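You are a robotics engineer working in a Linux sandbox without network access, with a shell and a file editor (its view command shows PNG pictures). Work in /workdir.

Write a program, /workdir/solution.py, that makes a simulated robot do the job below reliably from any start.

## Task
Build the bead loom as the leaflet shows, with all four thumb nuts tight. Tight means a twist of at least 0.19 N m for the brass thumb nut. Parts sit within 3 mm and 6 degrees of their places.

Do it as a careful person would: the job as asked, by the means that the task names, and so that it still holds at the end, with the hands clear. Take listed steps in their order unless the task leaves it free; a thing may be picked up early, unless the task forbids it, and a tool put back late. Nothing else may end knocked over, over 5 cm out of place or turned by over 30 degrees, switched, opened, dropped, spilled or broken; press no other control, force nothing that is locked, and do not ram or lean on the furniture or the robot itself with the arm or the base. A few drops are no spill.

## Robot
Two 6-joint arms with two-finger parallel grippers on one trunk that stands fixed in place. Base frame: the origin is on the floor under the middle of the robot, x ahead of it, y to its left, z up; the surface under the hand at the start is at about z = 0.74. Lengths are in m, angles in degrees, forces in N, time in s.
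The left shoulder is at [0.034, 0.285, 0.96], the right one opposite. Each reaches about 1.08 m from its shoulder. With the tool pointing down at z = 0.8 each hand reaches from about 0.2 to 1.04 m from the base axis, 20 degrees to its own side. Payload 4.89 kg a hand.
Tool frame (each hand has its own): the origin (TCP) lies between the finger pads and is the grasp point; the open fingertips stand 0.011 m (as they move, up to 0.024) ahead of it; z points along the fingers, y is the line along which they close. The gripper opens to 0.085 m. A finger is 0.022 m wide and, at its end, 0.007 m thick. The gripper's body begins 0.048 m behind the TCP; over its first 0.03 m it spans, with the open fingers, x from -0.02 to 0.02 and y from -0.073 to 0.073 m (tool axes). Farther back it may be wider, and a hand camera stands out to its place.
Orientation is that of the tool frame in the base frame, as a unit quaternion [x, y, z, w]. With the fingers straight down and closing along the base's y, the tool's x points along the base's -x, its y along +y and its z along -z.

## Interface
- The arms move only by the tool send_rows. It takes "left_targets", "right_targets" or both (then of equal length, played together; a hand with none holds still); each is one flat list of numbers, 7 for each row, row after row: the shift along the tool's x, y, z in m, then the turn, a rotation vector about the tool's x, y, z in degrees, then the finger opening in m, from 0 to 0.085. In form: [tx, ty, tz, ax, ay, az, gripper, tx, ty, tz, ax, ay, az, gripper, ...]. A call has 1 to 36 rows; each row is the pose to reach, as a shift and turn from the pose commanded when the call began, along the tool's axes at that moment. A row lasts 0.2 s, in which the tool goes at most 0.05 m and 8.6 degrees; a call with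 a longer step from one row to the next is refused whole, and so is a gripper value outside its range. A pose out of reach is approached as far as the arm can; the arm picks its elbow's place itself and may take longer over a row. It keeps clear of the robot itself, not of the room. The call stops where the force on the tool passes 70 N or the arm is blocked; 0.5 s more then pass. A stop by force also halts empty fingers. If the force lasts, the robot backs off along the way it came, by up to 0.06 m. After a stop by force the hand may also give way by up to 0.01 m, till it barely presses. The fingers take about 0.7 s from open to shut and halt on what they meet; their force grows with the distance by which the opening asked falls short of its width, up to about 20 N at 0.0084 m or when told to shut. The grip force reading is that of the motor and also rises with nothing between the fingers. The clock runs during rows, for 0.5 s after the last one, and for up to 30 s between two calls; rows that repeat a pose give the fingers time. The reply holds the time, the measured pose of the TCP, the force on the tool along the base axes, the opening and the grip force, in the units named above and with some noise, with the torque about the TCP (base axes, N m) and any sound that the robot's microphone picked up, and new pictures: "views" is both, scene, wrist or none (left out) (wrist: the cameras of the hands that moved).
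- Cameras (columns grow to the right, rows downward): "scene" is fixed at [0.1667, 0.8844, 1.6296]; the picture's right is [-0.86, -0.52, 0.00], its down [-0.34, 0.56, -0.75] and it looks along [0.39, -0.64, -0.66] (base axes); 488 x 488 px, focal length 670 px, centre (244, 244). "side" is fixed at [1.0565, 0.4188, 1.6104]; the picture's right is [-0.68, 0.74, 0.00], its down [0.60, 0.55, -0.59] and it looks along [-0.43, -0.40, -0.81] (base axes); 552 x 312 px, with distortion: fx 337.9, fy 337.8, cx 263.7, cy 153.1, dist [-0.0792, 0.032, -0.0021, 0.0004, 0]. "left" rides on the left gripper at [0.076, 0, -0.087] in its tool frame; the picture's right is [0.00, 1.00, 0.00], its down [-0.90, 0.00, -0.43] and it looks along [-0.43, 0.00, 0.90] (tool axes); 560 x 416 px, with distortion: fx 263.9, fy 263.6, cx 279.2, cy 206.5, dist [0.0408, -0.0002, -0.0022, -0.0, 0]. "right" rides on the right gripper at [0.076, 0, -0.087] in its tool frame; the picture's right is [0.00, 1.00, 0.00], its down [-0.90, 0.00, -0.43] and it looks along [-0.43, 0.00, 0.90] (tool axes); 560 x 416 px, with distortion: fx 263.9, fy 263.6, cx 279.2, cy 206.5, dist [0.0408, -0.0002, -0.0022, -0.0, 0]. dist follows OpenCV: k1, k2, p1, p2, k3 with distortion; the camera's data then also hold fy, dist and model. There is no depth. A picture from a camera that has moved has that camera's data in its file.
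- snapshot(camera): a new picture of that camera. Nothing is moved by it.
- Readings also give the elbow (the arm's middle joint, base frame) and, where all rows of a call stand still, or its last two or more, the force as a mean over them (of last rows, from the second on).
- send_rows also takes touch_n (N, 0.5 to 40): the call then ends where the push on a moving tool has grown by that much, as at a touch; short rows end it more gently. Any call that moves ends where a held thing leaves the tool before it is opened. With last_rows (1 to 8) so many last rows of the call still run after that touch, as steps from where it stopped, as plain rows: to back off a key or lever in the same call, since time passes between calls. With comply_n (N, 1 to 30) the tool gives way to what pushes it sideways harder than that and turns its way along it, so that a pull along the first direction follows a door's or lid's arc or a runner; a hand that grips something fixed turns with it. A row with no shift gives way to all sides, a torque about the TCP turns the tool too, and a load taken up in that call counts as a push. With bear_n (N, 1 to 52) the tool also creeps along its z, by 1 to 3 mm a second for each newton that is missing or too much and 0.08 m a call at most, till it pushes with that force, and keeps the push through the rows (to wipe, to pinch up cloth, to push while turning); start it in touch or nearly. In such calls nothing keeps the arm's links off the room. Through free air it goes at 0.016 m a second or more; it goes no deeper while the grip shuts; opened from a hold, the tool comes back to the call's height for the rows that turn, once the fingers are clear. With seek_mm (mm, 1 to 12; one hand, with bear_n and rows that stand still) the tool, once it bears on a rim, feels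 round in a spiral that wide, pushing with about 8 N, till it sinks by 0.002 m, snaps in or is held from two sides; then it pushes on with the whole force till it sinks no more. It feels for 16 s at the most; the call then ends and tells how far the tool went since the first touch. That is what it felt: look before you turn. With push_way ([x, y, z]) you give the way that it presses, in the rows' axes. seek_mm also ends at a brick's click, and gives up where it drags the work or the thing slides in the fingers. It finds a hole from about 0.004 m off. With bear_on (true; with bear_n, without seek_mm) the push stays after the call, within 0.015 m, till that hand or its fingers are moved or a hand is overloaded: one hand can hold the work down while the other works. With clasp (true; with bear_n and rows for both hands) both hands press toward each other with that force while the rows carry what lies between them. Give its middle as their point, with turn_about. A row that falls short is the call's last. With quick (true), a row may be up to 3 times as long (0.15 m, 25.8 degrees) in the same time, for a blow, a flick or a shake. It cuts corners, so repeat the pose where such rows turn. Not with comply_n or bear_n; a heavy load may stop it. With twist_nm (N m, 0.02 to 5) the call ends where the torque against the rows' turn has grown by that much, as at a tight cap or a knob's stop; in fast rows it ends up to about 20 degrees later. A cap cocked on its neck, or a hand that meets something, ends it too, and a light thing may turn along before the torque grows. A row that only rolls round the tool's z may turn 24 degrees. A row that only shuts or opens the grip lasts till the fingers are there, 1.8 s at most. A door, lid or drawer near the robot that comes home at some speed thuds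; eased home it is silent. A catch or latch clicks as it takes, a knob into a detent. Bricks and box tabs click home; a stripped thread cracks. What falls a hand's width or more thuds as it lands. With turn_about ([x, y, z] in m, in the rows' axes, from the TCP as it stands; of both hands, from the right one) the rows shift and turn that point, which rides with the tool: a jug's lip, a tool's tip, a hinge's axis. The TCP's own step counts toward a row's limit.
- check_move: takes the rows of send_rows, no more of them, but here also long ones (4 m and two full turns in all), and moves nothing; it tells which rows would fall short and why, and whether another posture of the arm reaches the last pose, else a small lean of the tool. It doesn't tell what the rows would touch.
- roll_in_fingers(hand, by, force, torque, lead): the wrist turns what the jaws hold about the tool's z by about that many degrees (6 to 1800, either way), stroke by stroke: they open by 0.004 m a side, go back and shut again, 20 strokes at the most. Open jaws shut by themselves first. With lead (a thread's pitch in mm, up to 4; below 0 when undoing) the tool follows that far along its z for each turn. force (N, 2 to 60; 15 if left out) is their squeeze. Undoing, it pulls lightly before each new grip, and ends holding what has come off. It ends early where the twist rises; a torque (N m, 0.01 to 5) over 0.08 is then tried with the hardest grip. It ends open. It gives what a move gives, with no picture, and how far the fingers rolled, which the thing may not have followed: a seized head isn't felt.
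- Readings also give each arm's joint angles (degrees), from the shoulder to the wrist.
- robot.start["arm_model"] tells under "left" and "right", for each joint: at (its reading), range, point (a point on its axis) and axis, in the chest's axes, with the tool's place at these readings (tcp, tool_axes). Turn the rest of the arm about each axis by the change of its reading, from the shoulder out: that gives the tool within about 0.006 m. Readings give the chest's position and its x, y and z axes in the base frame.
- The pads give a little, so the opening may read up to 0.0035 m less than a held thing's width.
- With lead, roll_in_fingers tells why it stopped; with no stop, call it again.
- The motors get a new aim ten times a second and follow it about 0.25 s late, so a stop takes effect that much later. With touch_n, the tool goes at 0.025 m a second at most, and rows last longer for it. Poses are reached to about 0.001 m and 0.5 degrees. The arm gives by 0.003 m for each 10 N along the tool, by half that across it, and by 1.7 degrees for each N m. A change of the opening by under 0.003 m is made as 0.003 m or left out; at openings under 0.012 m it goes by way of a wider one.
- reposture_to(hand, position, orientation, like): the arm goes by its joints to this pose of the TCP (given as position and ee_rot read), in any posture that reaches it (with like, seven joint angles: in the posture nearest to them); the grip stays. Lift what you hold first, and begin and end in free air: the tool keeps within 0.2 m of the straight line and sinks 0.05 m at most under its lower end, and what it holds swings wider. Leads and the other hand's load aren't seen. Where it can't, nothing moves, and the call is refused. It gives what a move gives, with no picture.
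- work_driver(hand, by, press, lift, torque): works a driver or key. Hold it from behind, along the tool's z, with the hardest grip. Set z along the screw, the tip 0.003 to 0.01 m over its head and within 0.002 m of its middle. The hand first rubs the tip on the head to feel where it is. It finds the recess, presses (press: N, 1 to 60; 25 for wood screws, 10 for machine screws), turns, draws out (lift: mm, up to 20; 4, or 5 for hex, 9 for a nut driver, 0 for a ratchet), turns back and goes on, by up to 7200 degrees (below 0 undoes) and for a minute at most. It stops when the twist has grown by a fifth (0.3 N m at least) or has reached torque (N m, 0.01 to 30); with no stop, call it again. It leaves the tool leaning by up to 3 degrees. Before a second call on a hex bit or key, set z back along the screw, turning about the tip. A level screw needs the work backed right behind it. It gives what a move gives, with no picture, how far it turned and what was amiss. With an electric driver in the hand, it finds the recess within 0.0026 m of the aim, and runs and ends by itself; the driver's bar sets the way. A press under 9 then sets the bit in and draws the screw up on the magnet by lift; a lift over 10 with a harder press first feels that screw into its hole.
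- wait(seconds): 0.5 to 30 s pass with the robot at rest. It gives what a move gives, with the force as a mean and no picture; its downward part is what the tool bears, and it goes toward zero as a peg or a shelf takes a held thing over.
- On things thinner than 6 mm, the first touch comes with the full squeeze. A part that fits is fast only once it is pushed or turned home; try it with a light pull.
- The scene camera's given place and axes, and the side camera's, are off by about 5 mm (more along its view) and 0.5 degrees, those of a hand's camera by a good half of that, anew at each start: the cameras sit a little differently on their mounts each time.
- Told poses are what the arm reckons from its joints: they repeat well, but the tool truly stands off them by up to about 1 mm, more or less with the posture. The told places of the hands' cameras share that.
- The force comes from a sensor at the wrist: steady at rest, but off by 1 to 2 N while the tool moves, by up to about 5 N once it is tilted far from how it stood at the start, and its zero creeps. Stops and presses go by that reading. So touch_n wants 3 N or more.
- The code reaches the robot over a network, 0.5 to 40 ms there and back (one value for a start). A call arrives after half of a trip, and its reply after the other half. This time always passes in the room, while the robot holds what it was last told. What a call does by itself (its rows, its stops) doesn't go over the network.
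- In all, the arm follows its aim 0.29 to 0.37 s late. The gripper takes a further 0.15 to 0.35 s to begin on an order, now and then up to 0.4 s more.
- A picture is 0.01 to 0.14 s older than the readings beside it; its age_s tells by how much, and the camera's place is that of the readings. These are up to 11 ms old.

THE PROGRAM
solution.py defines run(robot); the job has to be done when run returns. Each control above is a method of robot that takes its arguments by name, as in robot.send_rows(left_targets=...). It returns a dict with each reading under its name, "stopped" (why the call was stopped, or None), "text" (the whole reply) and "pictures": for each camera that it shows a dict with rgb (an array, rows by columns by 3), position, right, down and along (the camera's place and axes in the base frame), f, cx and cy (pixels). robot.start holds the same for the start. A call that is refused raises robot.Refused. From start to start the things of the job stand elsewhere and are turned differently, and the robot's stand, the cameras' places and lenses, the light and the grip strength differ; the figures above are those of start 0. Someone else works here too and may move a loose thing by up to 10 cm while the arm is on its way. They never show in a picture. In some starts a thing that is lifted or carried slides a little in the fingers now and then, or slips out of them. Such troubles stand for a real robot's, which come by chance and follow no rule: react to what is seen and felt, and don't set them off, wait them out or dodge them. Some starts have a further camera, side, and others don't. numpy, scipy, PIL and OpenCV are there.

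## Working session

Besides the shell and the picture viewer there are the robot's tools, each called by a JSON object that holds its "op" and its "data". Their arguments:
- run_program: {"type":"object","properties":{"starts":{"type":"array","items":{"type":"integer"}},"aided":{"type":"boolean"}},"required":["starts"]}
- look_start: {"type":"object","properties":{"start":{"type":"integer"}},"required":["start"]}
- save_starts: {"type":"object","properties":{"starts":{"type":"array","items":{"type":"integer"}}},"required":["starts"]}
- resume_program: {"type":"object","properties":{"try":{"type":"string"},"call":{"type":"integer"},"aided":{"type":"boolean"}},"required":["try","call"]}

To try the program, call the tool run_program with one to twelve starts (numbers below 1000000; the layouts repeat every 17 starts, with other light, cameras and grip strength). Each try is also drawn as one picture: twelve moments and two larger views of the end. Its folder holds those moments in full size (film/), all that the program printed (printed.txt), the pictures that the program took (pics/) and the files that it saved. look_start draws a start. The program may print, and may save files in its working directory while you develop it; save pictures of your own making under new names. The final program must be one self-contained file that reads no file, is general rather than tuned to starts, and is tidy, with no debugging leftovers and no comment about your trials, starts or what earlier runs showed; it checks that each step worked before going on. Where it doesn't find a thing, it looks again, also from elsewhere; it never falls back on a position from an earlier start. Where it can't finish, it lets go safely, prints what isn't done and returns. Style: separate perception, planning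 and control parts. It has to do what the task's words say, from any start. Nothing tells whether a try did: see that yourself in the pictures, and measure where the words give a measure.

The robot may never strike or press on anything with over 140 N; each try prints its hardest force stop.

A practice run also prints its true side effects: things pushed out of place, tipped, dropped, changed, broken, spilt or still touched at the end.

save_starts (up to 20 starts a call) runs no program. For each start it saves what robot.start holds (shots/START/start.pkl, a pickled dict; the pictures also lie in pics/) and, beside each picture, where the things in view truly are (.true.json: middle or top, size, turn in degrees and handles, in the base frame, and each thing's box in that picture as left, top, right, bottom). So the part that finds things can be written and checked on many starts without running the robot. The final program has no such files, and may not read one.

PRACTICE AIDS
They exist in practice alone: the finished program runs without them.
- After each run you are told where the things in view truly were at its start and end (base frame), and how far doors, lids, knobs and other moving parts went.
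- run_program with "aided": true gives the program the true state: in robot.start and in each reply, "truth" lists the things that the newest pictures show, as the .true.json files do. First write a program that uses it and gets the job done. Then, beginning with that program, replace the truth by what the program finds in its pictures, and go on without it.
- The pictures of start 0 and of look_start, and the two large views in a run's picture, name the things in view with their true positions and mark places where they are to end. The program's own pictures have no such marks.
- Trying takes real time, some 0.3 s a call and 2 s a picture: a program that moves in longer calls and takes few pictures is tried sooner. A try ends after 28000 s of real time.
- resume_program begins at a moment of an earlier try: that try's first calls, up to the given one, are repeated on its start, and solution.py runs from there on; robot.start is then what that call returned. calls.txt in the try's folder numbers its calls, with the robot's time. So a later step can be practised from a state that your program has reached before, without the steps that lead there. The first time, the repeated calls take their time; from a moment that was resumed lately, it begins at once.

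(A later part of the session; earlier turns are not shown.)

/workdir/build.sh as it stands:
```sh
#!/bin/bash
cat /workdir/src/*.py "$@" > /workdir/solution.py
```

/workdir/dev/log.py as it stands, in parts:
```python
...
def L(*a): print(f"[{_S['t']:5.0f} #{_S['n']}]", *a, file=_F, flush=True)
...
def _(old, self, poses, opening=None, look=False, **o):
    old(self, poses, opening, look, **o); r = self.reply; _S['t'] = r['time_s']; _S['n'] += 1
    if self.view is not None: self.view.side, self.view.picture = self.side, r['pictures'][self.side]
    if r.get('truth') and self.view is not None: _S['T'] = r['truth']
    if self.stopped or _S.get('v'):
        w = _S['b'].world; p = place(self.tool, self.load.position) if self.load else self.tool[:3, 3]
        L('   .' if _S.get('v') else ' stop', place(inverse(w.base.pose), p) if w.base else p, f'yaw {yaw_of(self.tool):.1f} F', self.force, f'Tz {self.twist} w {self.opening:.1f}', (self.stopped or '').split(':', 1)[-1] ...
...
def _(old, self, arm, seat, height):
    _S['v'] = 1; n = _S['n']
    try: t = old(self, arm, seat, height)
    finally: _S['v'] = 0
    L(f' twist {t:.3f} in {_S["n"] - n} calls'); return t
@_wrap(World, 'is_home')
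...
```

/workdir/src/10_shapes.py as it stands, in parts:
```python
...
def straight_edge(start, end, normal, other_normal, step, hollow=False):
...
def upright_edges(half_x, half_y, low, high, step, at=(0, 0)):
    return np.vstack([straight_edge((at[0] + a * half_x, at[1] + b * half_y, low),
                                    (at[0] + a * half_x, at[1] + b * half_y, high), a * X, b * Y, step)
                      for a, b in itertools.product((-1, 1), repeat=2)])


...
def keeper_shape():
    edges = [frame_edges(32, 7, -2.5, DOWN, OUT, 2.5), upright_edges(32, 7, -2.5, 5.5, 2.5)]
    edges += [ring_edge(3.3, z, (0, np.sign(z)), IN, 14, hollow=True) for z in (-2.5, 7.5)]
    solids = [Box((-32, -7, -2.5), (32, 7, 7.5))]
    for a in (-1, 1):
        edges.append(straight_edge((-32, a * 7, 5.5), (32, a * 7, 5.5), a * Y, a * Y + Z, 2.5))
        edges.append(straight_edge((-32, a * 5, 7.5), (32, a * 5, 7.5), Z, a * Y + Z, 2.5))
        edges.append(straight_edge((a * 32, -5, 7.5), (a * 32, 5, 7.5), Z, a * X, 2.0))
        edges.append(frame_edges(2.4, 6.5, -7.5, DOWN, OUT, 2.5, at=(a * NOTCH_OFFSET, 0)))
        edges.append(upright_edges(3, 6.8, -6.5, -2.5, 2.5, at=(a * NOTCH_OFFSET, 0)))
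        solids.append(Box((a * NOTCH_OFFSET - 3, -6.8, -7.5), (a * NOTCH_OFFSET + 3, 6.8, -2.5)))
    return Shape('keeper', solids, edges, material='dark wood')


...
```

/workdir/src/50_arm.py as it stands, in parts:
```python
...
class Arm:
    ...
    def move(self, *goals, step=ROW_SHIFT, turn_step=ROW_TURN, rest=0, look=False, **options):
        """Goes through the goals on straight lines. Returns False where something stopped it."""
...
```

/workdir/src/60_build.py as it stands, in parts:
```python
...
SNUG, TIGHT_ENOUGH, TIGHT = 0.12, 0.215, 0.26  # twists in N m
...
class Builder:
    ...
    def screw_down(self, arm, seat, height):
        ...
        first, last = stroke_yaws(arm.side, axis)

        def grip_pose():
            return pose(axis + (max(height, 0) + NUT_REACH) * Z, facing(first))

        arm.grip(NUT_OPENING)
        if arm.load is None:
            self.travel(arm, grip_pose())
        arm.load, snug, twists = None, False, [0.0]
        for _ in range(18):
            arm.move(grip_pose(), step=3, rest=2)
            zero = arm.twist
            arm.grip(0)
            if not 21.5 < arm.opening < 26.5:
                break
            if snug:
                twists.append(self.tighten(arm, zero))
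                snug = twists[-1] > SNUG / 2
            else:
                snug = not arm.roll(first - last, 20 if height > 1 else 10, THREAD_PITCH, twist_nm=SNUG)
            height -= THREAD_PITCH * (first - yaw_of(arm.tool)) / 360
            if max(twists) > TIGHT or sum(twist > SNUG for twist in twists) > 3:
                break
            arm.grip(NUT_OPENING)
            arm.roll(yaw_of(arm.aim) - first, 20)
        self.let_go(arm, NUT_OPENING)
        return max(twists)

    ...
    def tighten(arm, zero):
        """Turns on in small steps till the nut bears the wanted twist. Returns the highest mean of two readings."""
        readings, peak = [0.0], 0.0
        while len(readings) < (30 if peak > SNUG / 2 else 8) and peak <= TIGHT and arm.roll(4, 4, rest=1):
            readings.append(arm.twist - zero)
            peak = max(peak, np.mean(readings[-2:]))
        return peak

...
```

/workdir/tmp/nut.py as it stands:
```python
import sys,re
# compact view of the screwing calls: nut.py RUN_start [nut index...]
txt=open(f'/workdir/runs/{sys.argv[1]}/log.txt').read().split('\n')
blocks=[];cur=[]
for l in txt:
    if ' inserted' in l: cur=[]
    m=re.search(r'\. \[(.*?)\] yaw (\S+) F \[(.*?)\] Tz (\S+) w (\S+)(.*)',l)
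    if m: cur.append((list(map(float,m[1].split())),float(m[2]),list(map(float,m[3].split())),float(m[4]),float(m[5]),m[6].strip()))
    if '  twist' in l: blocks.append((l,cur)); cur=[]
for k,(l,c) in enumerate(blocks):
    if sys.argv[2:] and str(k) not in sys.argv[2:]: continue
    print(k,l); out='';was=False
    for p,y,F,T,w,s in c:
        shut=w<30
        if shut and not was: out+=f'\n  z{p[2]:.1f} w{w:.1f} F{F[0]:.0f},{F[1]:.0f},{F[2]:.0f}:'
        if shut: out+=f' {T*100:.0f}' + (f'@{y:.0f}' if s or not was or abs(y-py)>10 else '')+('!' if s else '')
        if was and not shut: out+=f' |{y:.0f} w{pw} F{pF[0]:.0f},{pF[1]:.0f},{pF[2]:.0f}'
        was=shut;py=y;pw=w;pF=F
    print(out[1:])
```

```bash
cd /workdir; python3 - <<'EOF'
import re
p='src/10_shapes.py'; s=open(p).read()
s=s.replace("upright_edges(32, 7, -2.5, 5.5, 2.5)]","upright_edges(32, 7, -2.5, 6.5, 2.5)]")
s=s.replace("straight_edge((-32, a * 7, 5.5), (32, a * 7, 5.5)","straight_edge((-32, a * 7, 6.5), (32, a * 7, 6.5)")
s=s.replace("straight_edge((-32, a * 5, 7.5), (32, a * 5, 7.5)","straight_edge((-32, a * 6, 7.5), (32, a * 6, 7.5)")
s=s.replace("straight_edge((a * 32, -5, 7.5), (a * 32, 5, 7.5)","straight_edge((a * 32, -6, 7.5), (a * 32, 6, 7.5)")
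open(p,'w').write(s)
p='src/60_build.py'; s=open(p).read()
s=s.replace("""        arm.load, snug, twists = None, False, [0.0]
        for _ in range(18):
            arm.move(grip_pose(), step=3, rest=2)
            zero = arm.twist
""","""        arm.load, snug, zeros, twists = None, False, [], [0.0]
        for _ in range(18):
            arm.move(grip_pose(), step=3, rest=2)
            zeros.append(arm.twist)
""")
s=s.replace("self.tighten(arm, zero))","self.tighten(arm, np.mean(zeros)))")
s=s.replace("if max(twists) > TIGHT or sum(twist > SNUG for twist in twists) > 3:","if max(twists) > TIGHT_ENOUGH or sum(twist > SNUG for twist in twists) > 3:")
open(p,'w').write(s)
p='dev/log.py'; s=open(p).read()
s=s.replace("    if self.stopped or _S.get('v'):","""    _S['g'] = max(_S.get('g', 0), r[self.side + '_grasp_force'])
    for line in r['text'].split('\\n'):
        if 'sound' in line.lower() or 'heard' in line.lower(): L(' SOUND', line[:150])
    if self.stopped or _S.get('v'):""")
s=s.replace("""calls'); return t""","""calls, grip', _S['g']); _S['g'] = 0; return t""")
open(p,'w').write(s)
EOF
./build.sh dev/log.py; cp -r src old/src_016; head -c 600 runs/015_start0/calls.txt; grep -il "crack\|thud\|click" runs/015*/calls.txt
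```

```text
1 2.3 s send_rows
2 3.7 s send_rows
3 5.8 s send_rows
4 8.4 s send_rows
5 10.3 s send_rows
6 12.4 s send_rows
7 16.2 s send_rows
8 19.7 s send_rows
9 24.4 s send_rows
10 25.2 s send_rows
11 27.1 s send_rows
12 30.0 s send_rows
13 33.6 s send_rows
14 36.9 s send_rows
15 41.5 s send_rows
16 42.4 s send_rows
17 44.5 s send_rows
18 47.3 s send_rows
19 49.0 s send_rows
20 50.9 s send_rows
21 54.5 s send_rows
22 58.2 s send_rows
23 61.9 s send_rows
24 76.3 s send_rows
25 77.2 s send_rows
26 79.0 s send_rows
27 82.7 s send_rows
28 86.4 s send_rows
29 90.0 s send_rows
30 99.0 s send_rows
31 103.0 s se
```

{"op": "run_program", "data": {"starts": [18,19,20,21,23,24,25,26,27,28,31,32], "aided": true}}

```text
start 18: the program ran to its end; ended at 1671 s after 676 calls; force stops 0; side effects: none; picture: runs/016_start18/film.png
truly, at the start (base frame, m): loom base middle [0.55, -0.069, 0.783], turned -98.0 degrees; loom cheek middle [0.467, 0.168, 0.769], turned -88.0 degrees; axle keeper middle [0.464, 0.262, 0.753], turned -88.0 degrees; loom cheek middle [0.525, 0.17, 0.769], turned -88.0 degrees; axle keeper middle [0.522, 0.264, 0.753], turned -88.0 degrees; loom cheek middle [0.583, 0.172, 0.769], turned -88.0 degrees; axle keeper middle [0.58, 0.266, 0.753], turned -88.0 degrees; loom cheek middle [0.641, 0.174, 0.769], turned -88.0 degrees; axle keeper middle [0.638, 0.268, 0.753], turned -88.0 degrees; warp roller middle [0.647, -0.279, 0.758], turned 95.0 degrees; spring bar middle [0.605, -0.335, 0.757], turned -100.0 degrees; warp roller middle [0.61, -0.386, 0.762], turned -90.0 degrees; spring bar middle [0.659, -0.472, 0.759], turned 178.0 degrees; bead dish middle [0.494, -0.425, 0.755], turned 0.0 degrees; brass thumb nut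 middle [0.511, -0.494, 0.747], turned -150.0 degrees; brass thumb nut middle [0.611, -0.446, 0.753], turned 117.0 degrees
truly, at the end (base frame, m): loom base middle [0.55, -0.069, 0.783], turned -98.0 degrees; loom cheek middle [0.495, -0.167, 0.782], turned -99.0 degrees; axle keeper middle [0.495, -0.167, 0.807], turned -99.0 degrees; loom cheek middle [0.525, 0.041, 0.782], turned -99.0 degrees; axle keeper middle [0.526, 0.041, 0.807], turned -99.0 degrees; loom cheek middle [0.574, -0.179, 0.782], turned -98.0 degrees; axle keeper middle [0.574, -0.178, 0.807], turned -99.0 degrees; loom cheek middle [0.605, 0.029, 0.782], turned -98.0 degrees; axle keeper middle [0.604, 0.029, 0.807], turned -98.0 degrees; warp roller middle [0.568, 0.054, 0.796], turned 81.0 degrees; spring bar middle [0.563, 0.016, 0.796], turned -99.0 degrees; warp roller middle [0.531, -0.191, 0.796], turned -99.0 degrees; spring bar middle [0.536, -0.154, 0.796], turned 81.0 degrees; bead dish middle [0.55, -0.069, 0.768], turned 82.0 degrees; brass thumb nut middle [0.495, -0.167, 0.822], turned 63.0 degrees; brass thumb nut middle [0.574, -0.178, 0.822], turned -58.0 degrees
Trying again: the fingers did not close on the keeper.

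start 19: the program ran to its end; ended at 1716 s after 708 calls; force stops 0; side effects: none; picture: runs/016_start19/film.png
truly, at the start (base frame, m): loom base middle [0.728, -0.069, 0.783], turned -92.0 degrees; loom cheek middle [0.667, 0.21, 0.769], turned -92.0 degrees; axle keeper middle [0.669, 0.304, 0.753], turned -92.0 degrees; loom cheek middle [0.725, 0.208, 0.769], turned -92.0 degrees; axle keeper middle [0.727, 0.302, 0.753], turned -92.0 degrees; loom cheek middle [0.783, 0.207, 0.769], turned -92.0 degrees; axle keeper middle [0.785, 0.301, 0.753], turned -92.0 degrees; loom cheek middle [0.841, 0.205, 0.769], turned -92.0 degrees; axle keeper middle [0.843, 0.299, 0.753], turned -92.0 degrees; warp roller middle [0.79, -0.291, 0.758], turned 90.0 degrees; spring bar middle [0.76, -0.346, 0.762], turned -101.0 degrees; warp roller middle [0.641, -0.537, 0.751], turned -106.0 degrees; spring bar middle [0.74, -0.487, 0.757], turned -7.0 degrees; bead dish middle [0.644, -0.394, 0.755], turned -20.0 degrees; brass thumb nut middle [0.63, -0.282, 0.753], turned 79.0 degrees; brass thumb nut middle [0.744, -0.395, 0.753], turned 146.0 degrees
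truly, at the end (base frame, m): loom base middle [0.547, 0.126, 0.783], turned -75.0 degrees; loom cheek middle [0.614, 0.035, 0.782], turned -75.0 degrees; axle keeper middle [0.613, 0.034, 0.807], turned -75.0 degrees; loom cheek middle [0.536, 0.014, 0.782], turned -75.0 degrees; axle keeper middle [0.537, 0.014, 0.807], turned -75.0 degrees; loom cheek middle [0.558, 0.238, 0.782], turned -75.0 degrees; axle keeper middle [0.558, 0.237, 0.807], turned -74.0 degrees; loom cheek middle [0.481, 0.216, 0.782], turned -75.0 degrees; axle keeper middle [0.482, 0.217, 0.807], turned -74.0 degrees; warp roller middle [0.58, 0.006, 0.796], turned 105.0 degrees; spring bar middle [0.57, 0.043, 0.796], turned -75.0 degrees; warp roller middle [0.514, 0.245, 0.796], turned -75.0 degrees; spring bar middle [0.525, 0.209, 0.796], turned -75.0 degrees; bead dish middle [0.547, 0.126, 0.768], turned -75.0 degrees; brass thumb nut middle [0.614, 0.035, 0.822], turned -149.0 degrees; brass thumb nut middle [0.481, 0.216, 0.822], turned -68.0 degrees
Trying again: the cheek slipped.
Trying again: the left hand did not arrive.
Trying again: the left hand did not arrive.
Trying again: the left hand did not arrive.
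Trying again: the left hand did not arrive.
Trying again: the cheek slipped.

start 20: the program ran to its end; ended at 1691 s after 677 calls; force stops 0; side effects: none; picture: runs/016_start20/film.png
truly, at the start (base frame, m): loom base middle [0.763, -0.137, 0.783], turned -88.0 degrees; loom cheek middle [0.64, 0.135, 0.769], turned -83.0 degrees; axle keeper middle [0.629, 0.229, 0.753], turned -83.0 degrees; loom cheek middle [0.698, 0.142, 0.769], turned -83.0 degrees; axle keeper middle [0.687, 0.236, 0.753], turned -83.0 degrees; loom cheek middle [0.756, 0.149, 0.769], turned -83.0 degrees; axle keeper middle [0.744, 0.243, 0.753], turned -83.0 degrees; loom cheek middle [0.813, 0.156, 0.769], turned -83.0 degrees; axle keeper middle [0.802, 0.25, 0.753], turned -83.0 degrees; warp roller middle [0.765, -0.341, 0.762], turned -91.0 degrees; spring bar middle [0.764, -0.385, 0.762], turned -91.0 degrees; warp roller middle [0.764, -0.429, 0.762], turned -91.0 degrees; spring bar middle [0.738, -0.482, 0.753], turned 118.0 degrees; bead dish middle [0.647, -0.467, 0.755], turned -1.0 degrees; brass thumb nut middle [0.61, -0.54, 0.747], turned 30.0 degrees; brass thumb nut middle [0.624, -0.391, 0.753], turned 89.0 degrees
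truly, at the end (base frame, m): loom base middle [0.763, -0.138, 0.783], turned -88.0 degrees; loom cheek middle [0.726, -0.244, 0.782], turned -88.0 degrees; axle keeper middle [0.806, -0.242, 0.807], turned -88.0 degrees; loom cheek middle [0.807, -0.242, 0.782], turned -88.0 degrees; axle keeper middle [0.72, -0.034, 0.807], turned -88.0 degrees; loom cheek middle [0.8, -0.031, 0.782], turned -88.0 degrees; axle keeper middle [0.799, -0.031, 0.807], turned -88.0 degrees; loom cheek middle [0.72, -0.034, 0.782], turned -88.0 degrees; axle keeper middle [0.727, -0.244, 0.807], turned -88.0 degrees; warp roller middle [0.768, -0.262, 0.796], turned -89.0 degrees; spring bar middle [0.767, -0.223, 0.796], turned -89.0 degrees; warp roller middle [0.759, -0.013, 0.796], turned -88.0 degrees; spring bar middle [0.761, -0.052, 0.796], turned 92.0 degrees; bead dish middle [0.763, -0.137, 0.768], turned -89.0 degrees; brass thumb nut middle [0.72, -0.034, 0.822], turned 84.0 degrees; brass thumb nut middle [0.8, -0.031, 0.822], turned -146.0 degrees
Trying again: the dish slipped.
Trying again: the dish slipped.
Trying again: there is no dish to take where one was seen.
Trying again: there is no dish to take where one was seen.

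start 21: the program ran to its end; ended at 1706 s after 678 calls; force stops 0; side effects: none; picture: runs/016_start21/film.png
truly, at the start (base frame, m): loom base middle [0.798, 0.003, 0.783], turned -95.0 degrees; loom cheek middle [0.69, 0.241, 0.769], turned -90.0 degrees; axle keeper middle [0.691, 0.335, 0.753], turned -90.0 degrees; loom cheek middle [0.748, 0.241, 0.769], turned -90.0 degrees; axle keeper middle [0.749, 0.335, 0.753], turned -90.0 degrees; loom cheek middle [0.806, 0.241, 0.769], turned -90.0 degrees; axle keeper middle [0.807, 0.335, 0.753], turned -90.0 degrees; loom cheek middle [0.864, 0.241, 0.769], turned -90.0 degrees; axle keeper middle [0.865, 0.335, 0.753], turned -90.0 degrees; warp roller middle [0.827, -0.244, 0.762], turned -90.0 degrees; spring bar middle [0.827, -0.288, 0.762], turned -90.0 degrees; warp roller middle [0.827, -0.332, 0.762], turned -90.0 degrees; spring bar middle [0.81, -0.398, 0.757], turned 19.0 degrees; bead dish middle [0.711, -0.371, 0.755], turned 0.0 degrees; brass thumb nut middle [0.682, -0.479, 0.747], turned -157.0 degrees; brass thumb nut middle [0.687, -0.296, 0.753], turned 90.0 degrees
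truly, at the end (base frame, m): loom base middle [0.799, 0.003, 0.783], turned -95.0 degrees; loom cheek middle [0.768, 0.111, 0.782], turned -95.0 degrees; axle keeper middle [0.768, 0.111, 0.807], turned -95.0 degrees; loom cheek middle [0.829, -0.105, 0.782], turned -95.0 degrees; axle keeper middle [0.829, -0.105, 0.807], turned -95.0 degrees; loom cheek middle [0.75, -0.098, 0.782], turned -95.0 degrees; axle keeper middle [0.75, -0.098, 0.807], turned -95.0 degrees; loom cheek middle [0.848, 0.104, 0.782], turned -95.0 degrees; axle keeper middle [0.848, 0.104, 0.807], turned -95.0 degrees; warp roller middle [0.787, -0.12, 0.796], turned -95.0 degrees; spring bar middle [0.79, -0.083, 0.796], turned -95.0 degrees; warp roller middle [0.81, 0.126, 0.796], turned -95.0 degrees; spring bar middle [0.807, 0.089, 0.796], turned 85.0 degrees; bead dish middle [0.798, 0.003, 0.768], turned 85.0 degrees; brass thumb nut middle [0.848, 0.104, 0.822], turned -54.0 degrees; brass thumb nut middle [0.75, -0.098, 0.822], turned -146.0 degrees

start 23: the program ran to its end; ended at 1701 s after 708 calls; force stops 0; side effects: none; picture: runs/016_start23/film.png
truly, at the start (base frame, m): loom base middle [0.652, -0.059, 0.783], turned -97.0 degrees; loom cheek middle [0.543, 0.179, 0.769], turned -89.0 degrees; axle keeper middle [0.542, 0.273, 0.753], turned -89.0 degrees; loom cheek middle [0.601, 0.179, 0.769], turned -89.0 degrees; axle keeper middle [0.6, 0.273, 0.753], turned -89.0 degrees; loom cheek middle [0.659, 0.18, 0.769], turned -89.0 degrees; axle keeper middle [0.658, 0.274, 0.753], turned -89.0 degrees; loom cheek middle [0.717, 0.18, 0.769], turned -89.0 degrees; axle keeper middle [0.716, 0.274, 0.753], turned -89.0 degrees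; warp roller middle [0.743, -0.272, 0.763], turned 81.0 degrees; spring bar middle [0.693, -0.342, 0.762], turned -90.0 degrees; warp roller middle [0.704, -0.495, 0.758], turned 16.0 degrees; spring bar middle [0.664, -0.468, 0.759], turned 175.0 degrees; bead dish middle [0.577, -0.425, 0.755], turned 0.0 degrees; brass thumb nut middle [0.579, -0.49, 0.747], turned 162.0 degrees; brass thumb nut middle [0.557, -0.368, 0.753], turned -169.0 degrees
truly, at the end (base frame, m): loom base middle [0.651, -0.059, 0.783], turned -97.0 degrees; loom cheek middle [0.624, 0.05, 0.782], turned -97.0 degrees; axle keeper middle [0.624, 0.05, 0.807], turned -97.0 degrees; loom cheek middle [0.598, -0.158, 0.782], turned -98.0 degrees; axle keeper middle [0.598, -0.158, 0.807], turned -98.0 degrees; loom cheek middle [0.677, -0.168, 0.782], turned -98.0 degrees; axle keeper middle [0.677, -0.168, 0.807], turned -97.0 degrees; loom cheek middle [0.704, 0.04, 0.782], turned -97.0 degrees; axle keeper middle [0.704, 0.04, 0.807], turned -98.0 degrees; warp roller middle [0.666, 0.064, 0.796], turned 82.0 degrees; spring bar middle [0.639, -0.144, 0.796], turned -98.0 degrees; warp roller middle [0.635, -0.182, 0.796], turned -97.0 degrees; spring bar middle [0.663, 0.026, 0.796], turned 82.0 degrees; bead dish middle [0.651, -0.059, 0.768], turned 83.0 degrees; brass thumb nut middle [0.624, 0.05, 0.822], turned -165.0 degrees; brass thumb nut middle [0.598, -0.158, 0.822], turned -35.0 degrees
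Trying again: the fingers did not close on the spring bar.
Trying again: the roller slipped.

start 24: the program ran to its end; ended at 1635 s after 688 calls; force stops 0; side effects: none; picture: runs/016_start24/film.png
truly, at the start (base frame, m): loom base middle [0.757, -0.06, 0.783], turned -79.0 degrees; loom cheek middle [0.637, 0.196, 0.769], turned -92.0 degrees; axle keeper middle [0.64, 0.29, 0.753], turned -92.0 degrees; loom cheek middle [0.695, 0.194, 0.769], turned -92.0 degrees; axle keeper middle [0.698, 0.288, 0.753], turned -92.0 degrees; loom cheek middle [0.753, 0.192, 0.769], turned -92.0 degrees; axle keeper middle [0.756, 0.286, 0.753], turned -92.0 degrees; loom cheek middle [0.811, 0.191, 0.769], turned -92.0 degrees; axle keeper middle [0.814, 0.285, 0.753], turned -92.0 degrees; warp roller middle [0.771, -0.294, 0.759], turned 126.0 degrees; spring bar middle [0.753, -0.346, 0.762], turned -92.0 degrees; warp roller middle [0.751, -0.39, 0.762], turned -92.0 degrees; spring bar middle [0.787, -0.51, 0.747], turned 108.0 degrees; bead dish middle [0.634, -0.424, 0.755], turned -2.0 degrees; brass thumb nut middle [0.615, -0.303, 0.753], turned 88.0 degrees; brass thumb nut middle [0.625, -0.486, 0.748], turned -151.0 degrees
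truly, at the end (base frame, m): loom base middle [0.756, -0.061, 0.783], turned -79.0 degrees; loom cheek middle [0.737, -0.171, 0.782], turned -79.0 degrees; axle keeper middle [0.737, -0.172, 0.807], turned -79.0 degrees; loom cheek middle [0.816, -0.156, 0.782], turned -79.0 degrees; axle keeper middle [0.816, -0.156, 0.807], turned -79.0 degrees; loom cheek middle [0.775, 0.05, 0.782], turned -79.0 degrees; axle keeper middle [0.774, 0.05, 0.807], turned -79.0 degrees; loom cheek middle [0.696, 0.034, 0.782], turned -79.0 degrees; axle keeper middle [0.697, 0.035, 0.807], turned -79.0 degrees; warp roller middle [0.732, 0.061, 0.796], turned 101.0 degrees; spring bar middle [0.774, -0.145, 0.796], turned -79.0 degrees; warp roller middle [0.781, -0.182, 0.796], turned -79.0 degrees; spring bar middle [0.74, 0.023, 0.796], turned 101.0 degrees; bead dish middle [0.756, -0.061, 0.768], turned -79.0 degrees; brass thumb nut middle [0.737, -0.171, 0.822], turned -148.0 degrees; brass thumb nut middle [0.696, 0.035, 0.822], turned -117.0 degrees

start 25: the program ran to its end; ended at 1651 s after 687 calls; force stops 0; side effects: none; picture: runs/016_start25/film.png
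truly, at the start (base frame, m): loom base middle [0.768, -0.115, 0.783], turned -73.0 degrees; loom cheek middle [0.617, 0.153, 0.769], turned -96.0 degrees; axle keeper middle [0.628, 0.246, 0.753], turned -96.0 degrees; loom cheek middle [0.675, 0.147, 0.769], turned -96.0 degrees; axle keeper middle [0.685, 0.24, 0.753], turned -96.0 degrees; loom cheek middle [0.732, 0.14, 0.769], turned -96.0 degrees; axle keeper middle [0.743, 0.234, 0.753], turned -96.0 degrees; loom cheek middle [0.79, 0.134, 0.769], turned -96.0 degrees; axle keeper middle [0.8, 0.227, 0.753], turned -96.0 degrees; warp roller middle [0.754, -0.334, 0.762], turned -85.0 degrees; spring bar middle [0.758, -0.378, 0.762], turned -85.0 degrees; warp roller middle [0.762, -0.422, 0.762], turned -85.0 degrees; spring bar middle [0.766, -0.466, 0.762], turned -85.0 degrees; bead dish middle [0.628, -0.463, 0.755], turned 102.0 degrees; brass thumb nut middle [0.616, -0.354, 0.753], turned 95.0 degrees; brass thumb nut middle [0.62, -0.398, 0.753], turned 95.0 degrees
truly, at the end (base frame, m): loom base middle [0.768, -0.117, 0.783], turned -73.0 degrees; loom cheek middle [0.7, -0.028, 0.782], turned -73.0 degrees; axle keeper middle [0.836, -0.208, 0.807], turned -73.0 degrees; loom cheek middle [0.76, -0.23, 0.782], turned -73.0 degrees; axle keeper middle [0.76, -0.23, 0.807], turned -73.0 degrees; loom cheek middle [0.837, -0.207, 0.782], turned -73.0 degrees; axle keeper middle [0.7, -0.028, 0.807], turned -73.0 degrees; loom cheek middle [0.777, -0.005, 0.782], turned -73.0 degrees; axle keeper middle [0.777, -0.005, 0.807], turned -74.0 degrees; warp roller middle [0.804, -0.237, 0.796], turned -73.0 degrees; spring bar middle [0.794, -0.2, 0.796], turned -74.0 degrees; warp roller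 middle [0.733, 0.001, 0.796], turned -73.0 degrees; spring bar middle [0.744, -0.035, 0.796], turned -73.0 degrees; bead dish middle [0.769, -0.117, 0.768], turned 107.0 degrees; brass thumb nut middle [0.76, -0.229, 0.822], turned -123.0 degrees; brass thumb nut middle [0.7, -0.028, 0.822], turned -134.0 degrees
Trying again: the keeper has moved.

start 26: the program ran to its end; ended at 1750 s after 733 calls; force stops 0; side effects: none; picture: runs/016_start26/film.png
truly, at the start (base frame, m): loom base middle [0.541, -0.058, 0.783], turned -71.0 degrees; loom cheek middle [0.457, 0.197, 0.769], turned -89.0 degrees; axle keeper middle [0.456, 0.291, 0.753], turned -89.0 degrees; loom cheek middle [0.515, 0.198, 0.769], turned -89.0 degrees; axle keeper middle [0.514, 0.292, 0.753], turned -89.0 degrees; loom cheek middle [0.573, 0.198, 0.769], turned -89.0 degrees; axle keeper middle [0.572, 0.292, 0.753], turned -89.0 degrees; loom cheek middle [0.631, 0.199, 0.769], turned -89.0 degrees; axle keeper middle [0.63, 0.293, 0.753], turned -89.0 degrees; warp roller middle [0.61, -0.298, 0.762], turned -90.0 degrees; spring bar middle [0.61, -0.342, 0.762], turned -90.0 degrees; warp roller middle [0.61, -0.386, 0.762], turned -90.0 degrees; spring bar middle [0.61, -0.508, 0.747], turned 61.0 degrees; bead dish middle [0.506, -0.421, 0.755], turned -4.0 degrees; brass thumb nut middle [0.47, -0.305, 0.753], turned 90.0 degrees; brass thumb nut middle [0.47, -0.35, 0.753], turned 90.0 degrees
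truly, at the end (base frame, m): loom base middle [0.542, -0.058, 0.783], turned -71.0 degrees; loom cheek middle [0.471, 0.028, 0.782], turned -71.0 degrees; axle keeper middle [0.471, 0.028, 0.807], turned -71.0 degrees; loom cheek middle [0.538, -0.171, 0.782], turned -71.0 degrees; axle keeper middle [0.538, -0.17, 0.807], turned -71.0 degrees; loom cheek middle [0.547, 0.054, 0.782], turned -71.0 degrees; axle keeper middle [0.546, 0.053, 0.807], turned -71.0 degrees; loom cheek middle [0.614, -0.145, 0.782], turned -71.0 degrees; axle keeper middle [0.614, -0.145, 0.807], turned -71.0 degrees; warp roller middle [0.583, -0.176, 0.796], turned -71.0 degrees; spring bar middle [0.571, -0.14, 0.796], turned -71.0 degrees; warp roller middle [0.503, 0.059, 0.796], turned -71.0 degrees; spring bar middle [0.514, 0.023, 0.796], turned 109.0 degrees; bead dish middle [0.542, -0.059, 0.768], turned -71.0 degrees; brass thumb nut middle [0.538, -0.171, 0.822], turned -150.0 degrees; brass thumb nut middle [0.547, 0.054, 0.822], turned -136.0 degrees

start 27: the program ran to its end; ended at 1853 s after 558 calls; force stops 0; side effects: none; picture: runs/016_start27/film.png
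truly, at the start (base frame, m): loom base middle [0.556, 0.024, 0.783], turned -84.0 degrees; loom cheek middle [0.421, 0.282, 0.769], turned -92.0 degrees; axle keeper middle [0.425, 0.375, 0.753], turned -92.0 degrees; loom cheek middle [0.479, 0.279, 0.769], turned -92.0 degrees; axle keeper middle [0.483, 0.373, 0.753], turned -92.0 degrees; loom cheek middle [0.537, 0.277, 0.769], turned -92.0 degrees; axle keeper middle [0.541, 0.371, 0.753], turned -92.0 degrees; loom cheek middle [0.595, 0.275, 0.769], turned -92.0 degrees; axle keeper middle [0.599, 0.369, 0.753], turned -92.0 degrees; warp roller middle [0.608, -0.201, 0.762], turned -94.0 degrees; spring bar middle [0.605, -0.245, 0.762], turned -94.0 degrees; warp roller middle [0.601, -0.289, 0.762], turned -94.0 degrees; spring bar middle [0.592, -0.409, 0.747], turned 55.0 degrees; bead dish middle [0.483, -0.319, 0.755], turned -4.0 degrees; brass thumb nut middle [0.5, -0.185, 0.753], turned -114.0 degrees; brass thumb nut middle [0.462, -0.259, 0.753], turned -4.0 degrees
truly, at the end (base frame, m): loom base middle [0.556, 0.024, 0.783], turned -84.0 degrees; loom cheek middle [0.421, 0.282, 0.769], turned -92.0 degrees; axle keeper middle [0.425, 0.375, 0.753], turned -92.0 degrees; loom cheek middle [0.672, -0.094, 0.747], turned -141.0 degrees; axle keeper middle [0.483, 0.373, 0.753], turned -92.0 degrees; loom cheek middle [0.819, 0.27, 0.763], turned -91.0 degrees; axle keeper middle [0.541, 0.371, 0.753], turned -92.0 degrees; loom cheek middle [0.561, 0.066, 0.77], turned -11.0 degrees; axle keeper middle [0.599, 0.369, 0.753], turned -92.0 degrees; warp roller middle [0.608, -0.201, 0.762], turned -94.0 degrees; spring bar middle [0.605, -0.245, 0.762], turned -94.0 degrees; warp roller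 middle [0.601, -0.289, 0.762], turned -94.0 degrees; spring bar middle [0.592, -0.409, 0.747], turned 55.0 degrees; bead dish middle [0.483, -0.319, 0.755], turned -4.0 degrees; brass thumb nut middle [0.5, -0.185, 0.753], turned -114.0 degrees; brass thumb nut middle [0.462, -0.259, 0.753], turned -4.0 degrees
Trying again: the base has moved.
Trying again: the base has moved.
Trying again: the base has moved.
Trying again: the base has moved.
Trying again: the base has moved.
Trying again: the base has moved.
Trying again: the cheek slipped.
Trying again: the cheek slipped.
Trying again: the base has moved.
Trying again: the cheek slipped.
Trying again: the cheek slipped.
Trying again: the base has moved.
Trying again: the base has moved.
Trying again: the base has moved.
Trying again: the base has moved.
Trying again: the base has moved.

start 28: the program ran to its end; ended at 1589 s after 655 calls; force stops 0; side effects: none; picture: runs/016_start28/film.png
truly, at the start (base frame, m): loom base middle [0.668, -0.016, 0.783], turned -97.0 degrees; loom cheek middle [0.524, 0.244, 0.769], turned -92.0 degrees; axle keeper middle [0.527, 0.338, 0.753], turned -92.0 degrees; loom cheek middle [0.582, 0.243, 0.769], turned -92.0 degrees; axle keeper middle [0.585, 0.336, 0.753], turned -92.0 degrees; loom cheek middle [0.64, 0.241, 0.769], turned -92.0 degrees; axle keeper middle [0.643, 0.334, 0.753], turned -92.0 degrees; loom cheek middle [0.698, 0.239, 0.769], turned -92.0 degrees; axle keeper middle [0.701, 0.333, 0.753], turned -92.0 degrees; warp roller middle [0.71, -0.248, 0.762], turned -90.0 degrees; spring bar middle [0.71, -0.292, 0.762], turned -90.0 degrees; warp roller middle [0.758, -0.359, 0.76], turned 90.0 degrees; spring bar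 middle [0.698, -0.454, 0.75], turned -58.0 degrees; bead dish middle [0.594, -0.375, 0.755], turned 0.0 degrees; brass thumb nut middle [0.57, -0.255, 0.753], turned 90.0 degrees; brass thumb nut middle [0.57, -0.3, 0.753], turned 90.0 degrees
truly, at the end (base frame, m): loom base middle [0.668, -0.014, 0.783], turned -97.0 degrees; loom cheek middle [0.641, 0.095, 0.782], turned -97.0 degrees; axle keeper middle [0.641, 0.095, 0.807], turned -97.0 degrees; loom cheek middle [0.721, 0.085, 0.782], turned -97.0 degrees; axle keeper middle [0.72, 0.085, 0.807], turned -97.0 degrees; loom cheek middle [0.614, -0.113, 0.782], turned -97.0 degrees; axle keeper middle [0.615, -0.113, 0.807], turned -97.0 degrees; loom cheek middle [0.694, -0.124, 0.782], turned -97.0 degrees; axle keeper middle [0.694, -0.124, 0.807], turned -97.0 degrees; warp roller middle [0.653, -0.137, 0.796], turned -97.0 degrees; spring bar middle [0.658, -0.1, 0.796], turned -97.0 degrees; warp roller middle [0.683, 0.109, 0.796], turned 83.0 degrees; spring bar middle [0.679, 0.071, 0.796], turned -97.0 degrees; bead dish middle [0.668, -0.014, 0.768], turned 83.0 degrees; brass thumb nut middle [0.615, -0.113, 0.822], turned -138.0 degrees; brass thumb nut middle [0.641, 0.095, 0.822], turned -138.0 degrees
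Trying again: the fingers did not close on the keeper.

start 31: the program ran to its end; ended at 1656 s after 695 calls; force stops 0; side effects: none; picture: runs/016_start31/film.png
truly, at the start (base frame, m): loom base middle [0.57, -0.079, 0.783], turned -94.0 degrees; loom cheek middle [0.442, 0.177, 0.769], turned -95.0 degrees; axle keeper middle [0.45, 0.271, 0.753], turned -95.0 degrees; loom cheek middle [0.5, 0.172, 0.769], turned -95.0 degrees; axle keeper middle [0.508, 0.265, 0.753], turned -95.0 degrees; loom cheek middle [0.558, 0.167, 0.769], turned -95.0 degrees; axle keeper middle [0.566, 0.26, 0.753], turned -95.0 degrees; loom cheek middle [0.615, 0.161, 0.769], turned -95.0 degrees; axle keeper middle [0.624, 0.255, 0.753], turned -95.0 degrees; warp roller middle [0.61, -0.298, 0.762], turned -90.0 degrees; spring bar middle [0.61, -0.342, 0.762], turned -90.0 degrees; warp roller middle [0.61, -0.386, 0.762], turned -90.0 degrees; spring bar middle [0.587, -0.487, 0.756], turned 12.0 degrees; bead dish middle [0.494, -0.425, 0.755], turned 0.0 degrees; brass thumb nut middle [0.463, -0.278, 0.754], turned 24.0 degrees; brass thumb nut middle [0.465, -0.489, 0.747], turned 73.0 degrees
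truly, at the end (base frame, m): loom base middle [0.57, -0.079, 0.783], turned -94.0 degrees; loom cheek middle [0.537, 0.028, 0.782], turned -94.0 degrees; axle keeper middle [0.537, 0.029, 0.807], turned -94.0 degrees; loom cheek middle [0.617, 0.023, 0.782], turned -94.0 degrees; axle keeper middle [0.617, 0.023, 0.807], turned -94.0 degrees; loom cheek middle [0.523, -0.181, 0.782], turned -94.0 degrees; axle keeper middle [0.523, -0.181, 0.807], turned -94.0 degrees; loom cheek middle [0.602, -0.187, 0.782], turned -94.0 degrees; axle keeper middle [0.603, -0.187, 0.807], turned -94.0 degrees; warp roller middle [0.561, -0.203, 0.796], turned -94.0 degrees; spring bar middle [0.565, -0.165, 0.796], turned -94.0 degrees; warp roller middle [0.578, 0.044, 0.796], turned -94.0 degrees; spring bar middle [0.576, 0.006, 0.796], turned 86.0 degrees; bead dish middle [0.57, -0.079, 0.768], turned 86.0 degrees; brass thumb nut middle [0.537, 0.029, 0.822], turned 150.0 degrees; brass thumb nut middle [0.617, 0.023, 0.822], turned 104.0 degrees
Trying again: the nut slipped.

start 32: the program ran to its end; ended at 2140 s after 910 calls; force stops 0; side effects: none; picture: runs/016_start32/film.png
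truly, at the start (base frame, m): loom base middle [0.661, -0.086, 0.783], turned -86.0 degrees; loom cheek middle [0.527, 0.175, 0.769], turned -95.0 degrees; axle keeper middle [0.536, 0.269, 0.753], turned -95.0 degrees; loom cheek middle [0.585, 0.17, 0.769], turned -95.0 degrees; axle keeper middle [0.593, 0.264, 0.753], turned -95.0 degrees; loom cheek middle [0.643, 0.165, 0.769], turned -95.0 degrees; axle keeper middle [0.651, 0.259, 0.753], turned -95.0 degrees; loom cheek middle [0.701, 0.16, 0.769], turned -95.0 degrees; axle keeper middle [0.709, 0.254, 0.753], turned -95.0 degrees; warp roller middle [0.71, -0.298, 0.762], turned -90.0 degrees; spring bar middle [0.71, -0.342, 0.762], turned -90.0 degrees; warp roller middle [0.71, -0.386, 0.762], turned -90.0 degrees; spring bar middle [0.71, -0.43, 0.762], turned -90.0 degrees; bead dish middle [0.594, -0.425, 0.755], turned 0.0 degrees; brass thumb nut middle [0.57, -0.305, 0.753], turned 90.0 degrees; brass thumb nut middle [0.57, -0.35, 0.753], turned 90.0 degrees
truly, at the end (base frame, m): loom base middle [0.661, -0.084, 0.783], turned -87.0 degrees; loom cheek middle [0.615, 0.019, 0.782], turned -87.0 degrees; axle keeper middle [0.616, 0.018, 0.807], turned -87.0 degrees; loom cheek middle [0.695, 0.023, 0.782], turned -87.0 degrees; axle keeper middle [0.695, 0.023, 0.807], turned -87.0 degrees; loom cheek middle [0.626, -0.191, 0.782], turned -87.0 degrees; axle keeper middle [0.627, -0.191, 0.807], turned -86.0 degrees; loom cheek middle [0.706, -0.187, 0.782], turned -87.0 degrees; axle keeper middle [0.706, -0.187, 0.807], turned -87.0 degrees; warp roller middle [0.668, -0.208, 0.796], turned -87.0 degrees; spring bar middle [0.666, -0.17, 0.796], turned -87.0 degrees; warp roller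 middle [0.654, 0.04, 0.796], turned -87.0 degrees; spring bar middle [0.657, 0.002, 0.796], turned -87.0 degrees; bead dish middle [0.661, -0.084, 0.768], turned -88.0 degrees; brass thumb nut middle [0.706, -0.187, 0.822], turned -151.0 degrees; brass thumb nut middle [0.627, -0.191, 0.822], turned -123.0 degrees
Trying again: the spring bar slipped.
Trying again: the spring bar slipped.
Trying again: the base has moved.
Trying again: the keeper has moved.
Trying again: the nut slipped.
Trying again: the nut does not go into its place.
```

```bash
cd /workdir; grep -v "   \." runs/016_start19/log.txt | head -40 | cut -c1-190; echo; grep -v "   \." runs/016_start27/log.txt | head -24 | cut -c1-190; grep -h " twist" runs/016*/log.txt | awk '{printf "%s/%s/%s ", $(NF-5),$(NF-3),$NF} NR%4==0{print ""}'; grep -h SOUND runs/016*/log.txt | cut -c1-150 | head -20
```

```text
[   65 #23]  inspect [ 705.8 -363.6] 210 missing ['cheek', 'cheek', 'cheek', 'cheek', 'keeper', 'keeper', 'keeper', 'keeper'] 43s
[   98 #29]  inspect [758.2 254.2] 210 missing [] 45s
[   98 #29] survey [728.  -68.6 738.7] 88.0 bias [-0.1  0.1 -1.5] trays 2 ends 715.0 725.0 missing []
[  122 #33]  inspect [667.1 210. ] 120 missing [] 12s
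[  122 #33] PLAN 0 cheek right seat cost 1.0 lean 0 w 64 open 78 yaw -2 tilt 0 at [667.2 209.8 767.9] truth-est [-0.2  0.2  1.1] yaw -92.0 tilt 0
[  132 #36]  hover True [0.1 0.2 0.1] 0.92
[  138 #38]  held  [ 0.3 -0.  -0.3] pitch 0.2 0.85->0.87 w 64.0 truth-est [-1.3  0.2  1.1] yaw -92.0 tilt 0
[  144 #41]  held  [0.1 0.1 0.1] pitch 0.4 0.82->0.86 w 64.0 truth-est [-1.1 -0.   0.7] yaw -92.0 tilt 1
[  152 #43]  inserted 0.4 in 4 calls
[  169 #50]  SEATED 0 True 0.81 [0.4 0.1 0.4] truth-est [-0.6 -0.3  1.3] yaw -92.0 tilt 0
[  184 #54]  inspect [725.3 208.5] 120 missing [] 1s
[  184 #54] PLAN 1 cheek left seat cost 0.0 lean 0 w 64 open 78 yaw -2 tilt 0 at [725.1 208.1 767.9] truth-est [-0.1 -0.1  1.1] yaw -92.0 tilt 0
[  194 #57]  hover True [-0.1  0.   0. ] 0.91
[  199 #59]  held  [-0.2 -0.   0.1] pitch 0.2 0.84->0.87 w 64.0 truth-est [-0.   0.3  1.1] yaw -92.0 tilt 0
[  205 #62]  held  [ 0.  -0.1 -0.1] pitch -0.5 0.78->0.81 w 64.0 truth-est [-0.7  0.4  0.8] yaw -92.0 tilt 0
[  213 #64]  inserted 0.2 in 4 calls
[  230 #71]  SEATED 1 True 0.91 [ 0.6 -0.1  0.5] truth-est [-0.2  0.4  1.3] yaw -92.0 tilt 0
[  241 #74]  inspect [783.1 206.4] 120 missing [] 2s
[  241 #74] PLAN 2 cheek left seat cost 0.0 lean 0 w 64 open 78 yaw -2 tilt 0 at [783.2 206.5 767.8] truth-est [-0.2  0.5  1.2] yaw -92.0 tilt 0
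[  250 #77]  hover True [-0.1  0.1 -0.1] 0.93
[  255 #79]  held  [ 0.1 -0.  -0.2] pitch -0.0 0.81->0.85 w 64.0 truth-est [-0.1 -0.6  1.3] yaw -92.0 tilt 0
[  260 #82]  held  [ 0.  -0.   0.2] pitch 0.2 0.86->0.89 w 64.0 truth-est [-0.8 -0.2  0.7] yaw -92.0 tilt 1
[  269 #84]  inserted 0.3 in 4 calls
[  286 #91]  SEATED 2 True 0.77 [ 0.2 -0.3  0.5] truth-est [-0.2  0.2  1.3] yaw -92.0 tilt 0
[  296 #94]  inspect [841.2 204.9] 120 missing [] 1s
[  296 #94] PLAN 3 cheek left seat cost 0.0 lean 0 w 64 open 78 yaw -2 tilt 0 at [841.1 204.9 767.8] truth-est [-0.1  0.1  1.2] yaw -92.0 tilt 0
[  304 #97]  hover True [ 0.  0. -0.] 0.94
[  309 #99]  held  [ 0.  -0.  -0.2] pitch 0.2 0.85->0.87 w 64.0 truth-est [-0.1  0.   1.2] yaw -92.0 tilt 0
[  314 #102]  held  [-0.  -0.  -0.1] pitch -0.3 0.85->0.85 w 64.0 truth-est [-0.7  0.4  1. ] yaw -92.0 tilt 0
[  320 #105] SETBACK the cheek slipped [690.6  37.9 842.2]
[  325 #107]  stop [109.  151.5  83.9] yaw -0.1 F [-1.1  0.5 -1.1] Tz 0.01 w 5.7  the force on the tool changed by as much as was a
[  325 #107] SETBACK the left hand did not arrive [579.5  45.3 843.1]
[  328 #109]  stop [108.4 151.1 107.5] yaw -0.1 F [ 0.7 -0.1 -4. ] Tz 0.0 w 5.7  the force on the tool changed by as much as was a
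[  328 #109] SETBACK the left hand did not arrive [579.8  44.7 866.7]
[  331 #111]  stop [108.9 151.1 112.8] yaw 0.5 F [ 0.1  0.  -4.1] Tz 0.0 w 5.7  the force on the tool changed by as much as was a
[  331 #111] SETBACK the left hand did not arrive [579.9  45.2 872. ]
[  334 #113]  stop [109.2 151.2 122.3] yaw -0.1 F [-0.2  0.4 -4.3] Tz 0.0 w 5.7  the force on the tool changed by as much as was a
[  334 #113] SETBACK the left hand did not arrive [579.8  45.4 881.5]
[  335 #114]  SOUND heard: thud
[  335 #114]  stop [273.8 207.9 313. ] yaw -0.1 F [-0.9  0.1  0.4] Tz 0.0 w 0.0  the held thing left the tool; the commanded pose 

[   61 #23]  inspect [ 553.  -269.5] 210 missing ['cheek', 'cheek', 'cheek', 'cheek', 'keeper', 'keeper', 'keeper', 'keeper'] 58s
[   93 #29]  inspect [513.1 324.6] 210 missing ['cheek'] 26s
[   93 #29] survey [556.7  24.  737.2] 99.3 bias [-0.3  0.3 -3. ] trays 2 ends 840.0 625.0 missing ['cheek']
[  109 #32]  inspect [599.  281.2] 120 missing ['cheek', 'cheek'] 4s
[  109 #32] PLAN 0 cheek left seat cost 0.1 lean 0 w 64 open 78 yaw 1 tilt 0 at [596.2 274.5 766.3] truth-est [-1.2  0.5  2.7] yaw -92.0 tilt 0
[  120 #35]  hover True [-0.1  0.   0. ] 0.27
[  125 #37]  held SLID [ 0.4  1.  -0.1] pitch -0.1 0.31->0.75 w 65.0 truth-est [-1.  -0.   2.7] yaw -92.0 tilt 0
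[  131 #40]  held  [-0.   0.1  0.1] pitch 0.1 0.83->0.84 w 65.0 truth-est [-0.2 -1.1  2.6] yaw -84.0 tilt 1
[  131 #40]  track False 1 [0. 0. 0.] 0.00 0.18
[  131 #40] SETBACK the base has moved None
[  172 #53]  inspect [ 553.  -269.5] 210 missing ['cheek', 'cheek', 'cheek'] 11s
[  198 #57]  inspect [515.2 324.7] 210 missing ['cheek', 'cheek', 'cheek'] 6s
[  198 #57] survey [556.9  23.9 737.2] 99.3 bias [-0.3  0.3 -3. ] trays 2 ends 830.0 625.0 missing ['cheek', 'cheek', 'cheek']
[  212 #59]  held  [0.  0.1 0.1] pitch 0.4 0.79->0.81 w 64.2 truth-est [-1.  -0.9  3.4] yaw -93.0 tilt 0
[  215 #60]  stop [ 200.1 -208.3   23.1] yaw -0.1 F [0.4 0.2 0.5] Tz -0.01 w 64.2  the force on the tool changed by as much as was a
[  231 #67]  inspect [730. 255.] 120 missing ['cheek', 'cheek'] 1s
[  231 #67] PLAN 0 cheek left seat cost 0.1 lean 0 w 64 open 78 yaw 0 tilt 0 at [730.  254.9 760.3] truth-est [-1.   0.1  2.7] yaw -93.0 tilt 0
[  240 #70]  hover True [-0.1  0.   0. ] 0.34
[  245 #72]  held SLID [ 0.5  1.  -0.3] pitch -0.3 0.32->0.80 w 64.2 truth-est [-0.9  0.5  2.7] yaw -92.0 tilt 0
[  250 #75]  held  [-0.3  0.2  0.3] pitch -0.0 0.82->0.84 w 64.2 truth-est [-0.2 -1.5  2.5] yaw -84.0 tilt 1
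[  250 #75]  track False 1 [0. 0. 0.] 0.00 0.18
[  250 #75] SETBACK the base has moved None
[  341 #103]  inspect [ 553.1 -269.5] 210 missing ['cheek', 'cheek', 'cheek'] 14s
[  365 #107]  inspect [515.2 324.7] 210 missing ['cheek', 'cheek', 'cheek'] 8s
0.343/66/42.7 0.268/75/42.7 0.297/72/42.5 0.330/79/43.0 
0.279/67/39.5 0.278/75/39.5 0.263/75/39.5 0.283/74/39.4 
0.263/69/42.4 0.265/68/42.4 0.319/66/42.3 0.313/70/42.7 
0.266/75/29.5 0.264/71/29.5 0.278/75/29.6 0.288/72/29.3 
0.278/72/30.5 0.322/77/30.6 0.291/76/30.4 0.291/76/30.4 
0.291/67/37.4 0.287/67/37.4 0.281/75/37.3 0.275/75/37.4 
0.304/73/35.5 0.342/74/35.7 0.265/70/35.4 0.286/68/35.2 
0.281/76/22.5 0.259/90/22.3 0.272/81/22.6 0.283/75/22.7 
0.302/69/39.4 0.282/69/39.5 0.292/66/39.6 0.307/69/39.4 
0.295/68/39.5 0.287/75/39.5 0.285/76/39.4 0.338/76/39.3 
0.240/90/22.5 0.267/76/22.4 0.257/95/22.5 0.239/95/22.4 
[  335 #114]  SOUND heard: thud
[  854 #305]  SOUND heard: thud
```

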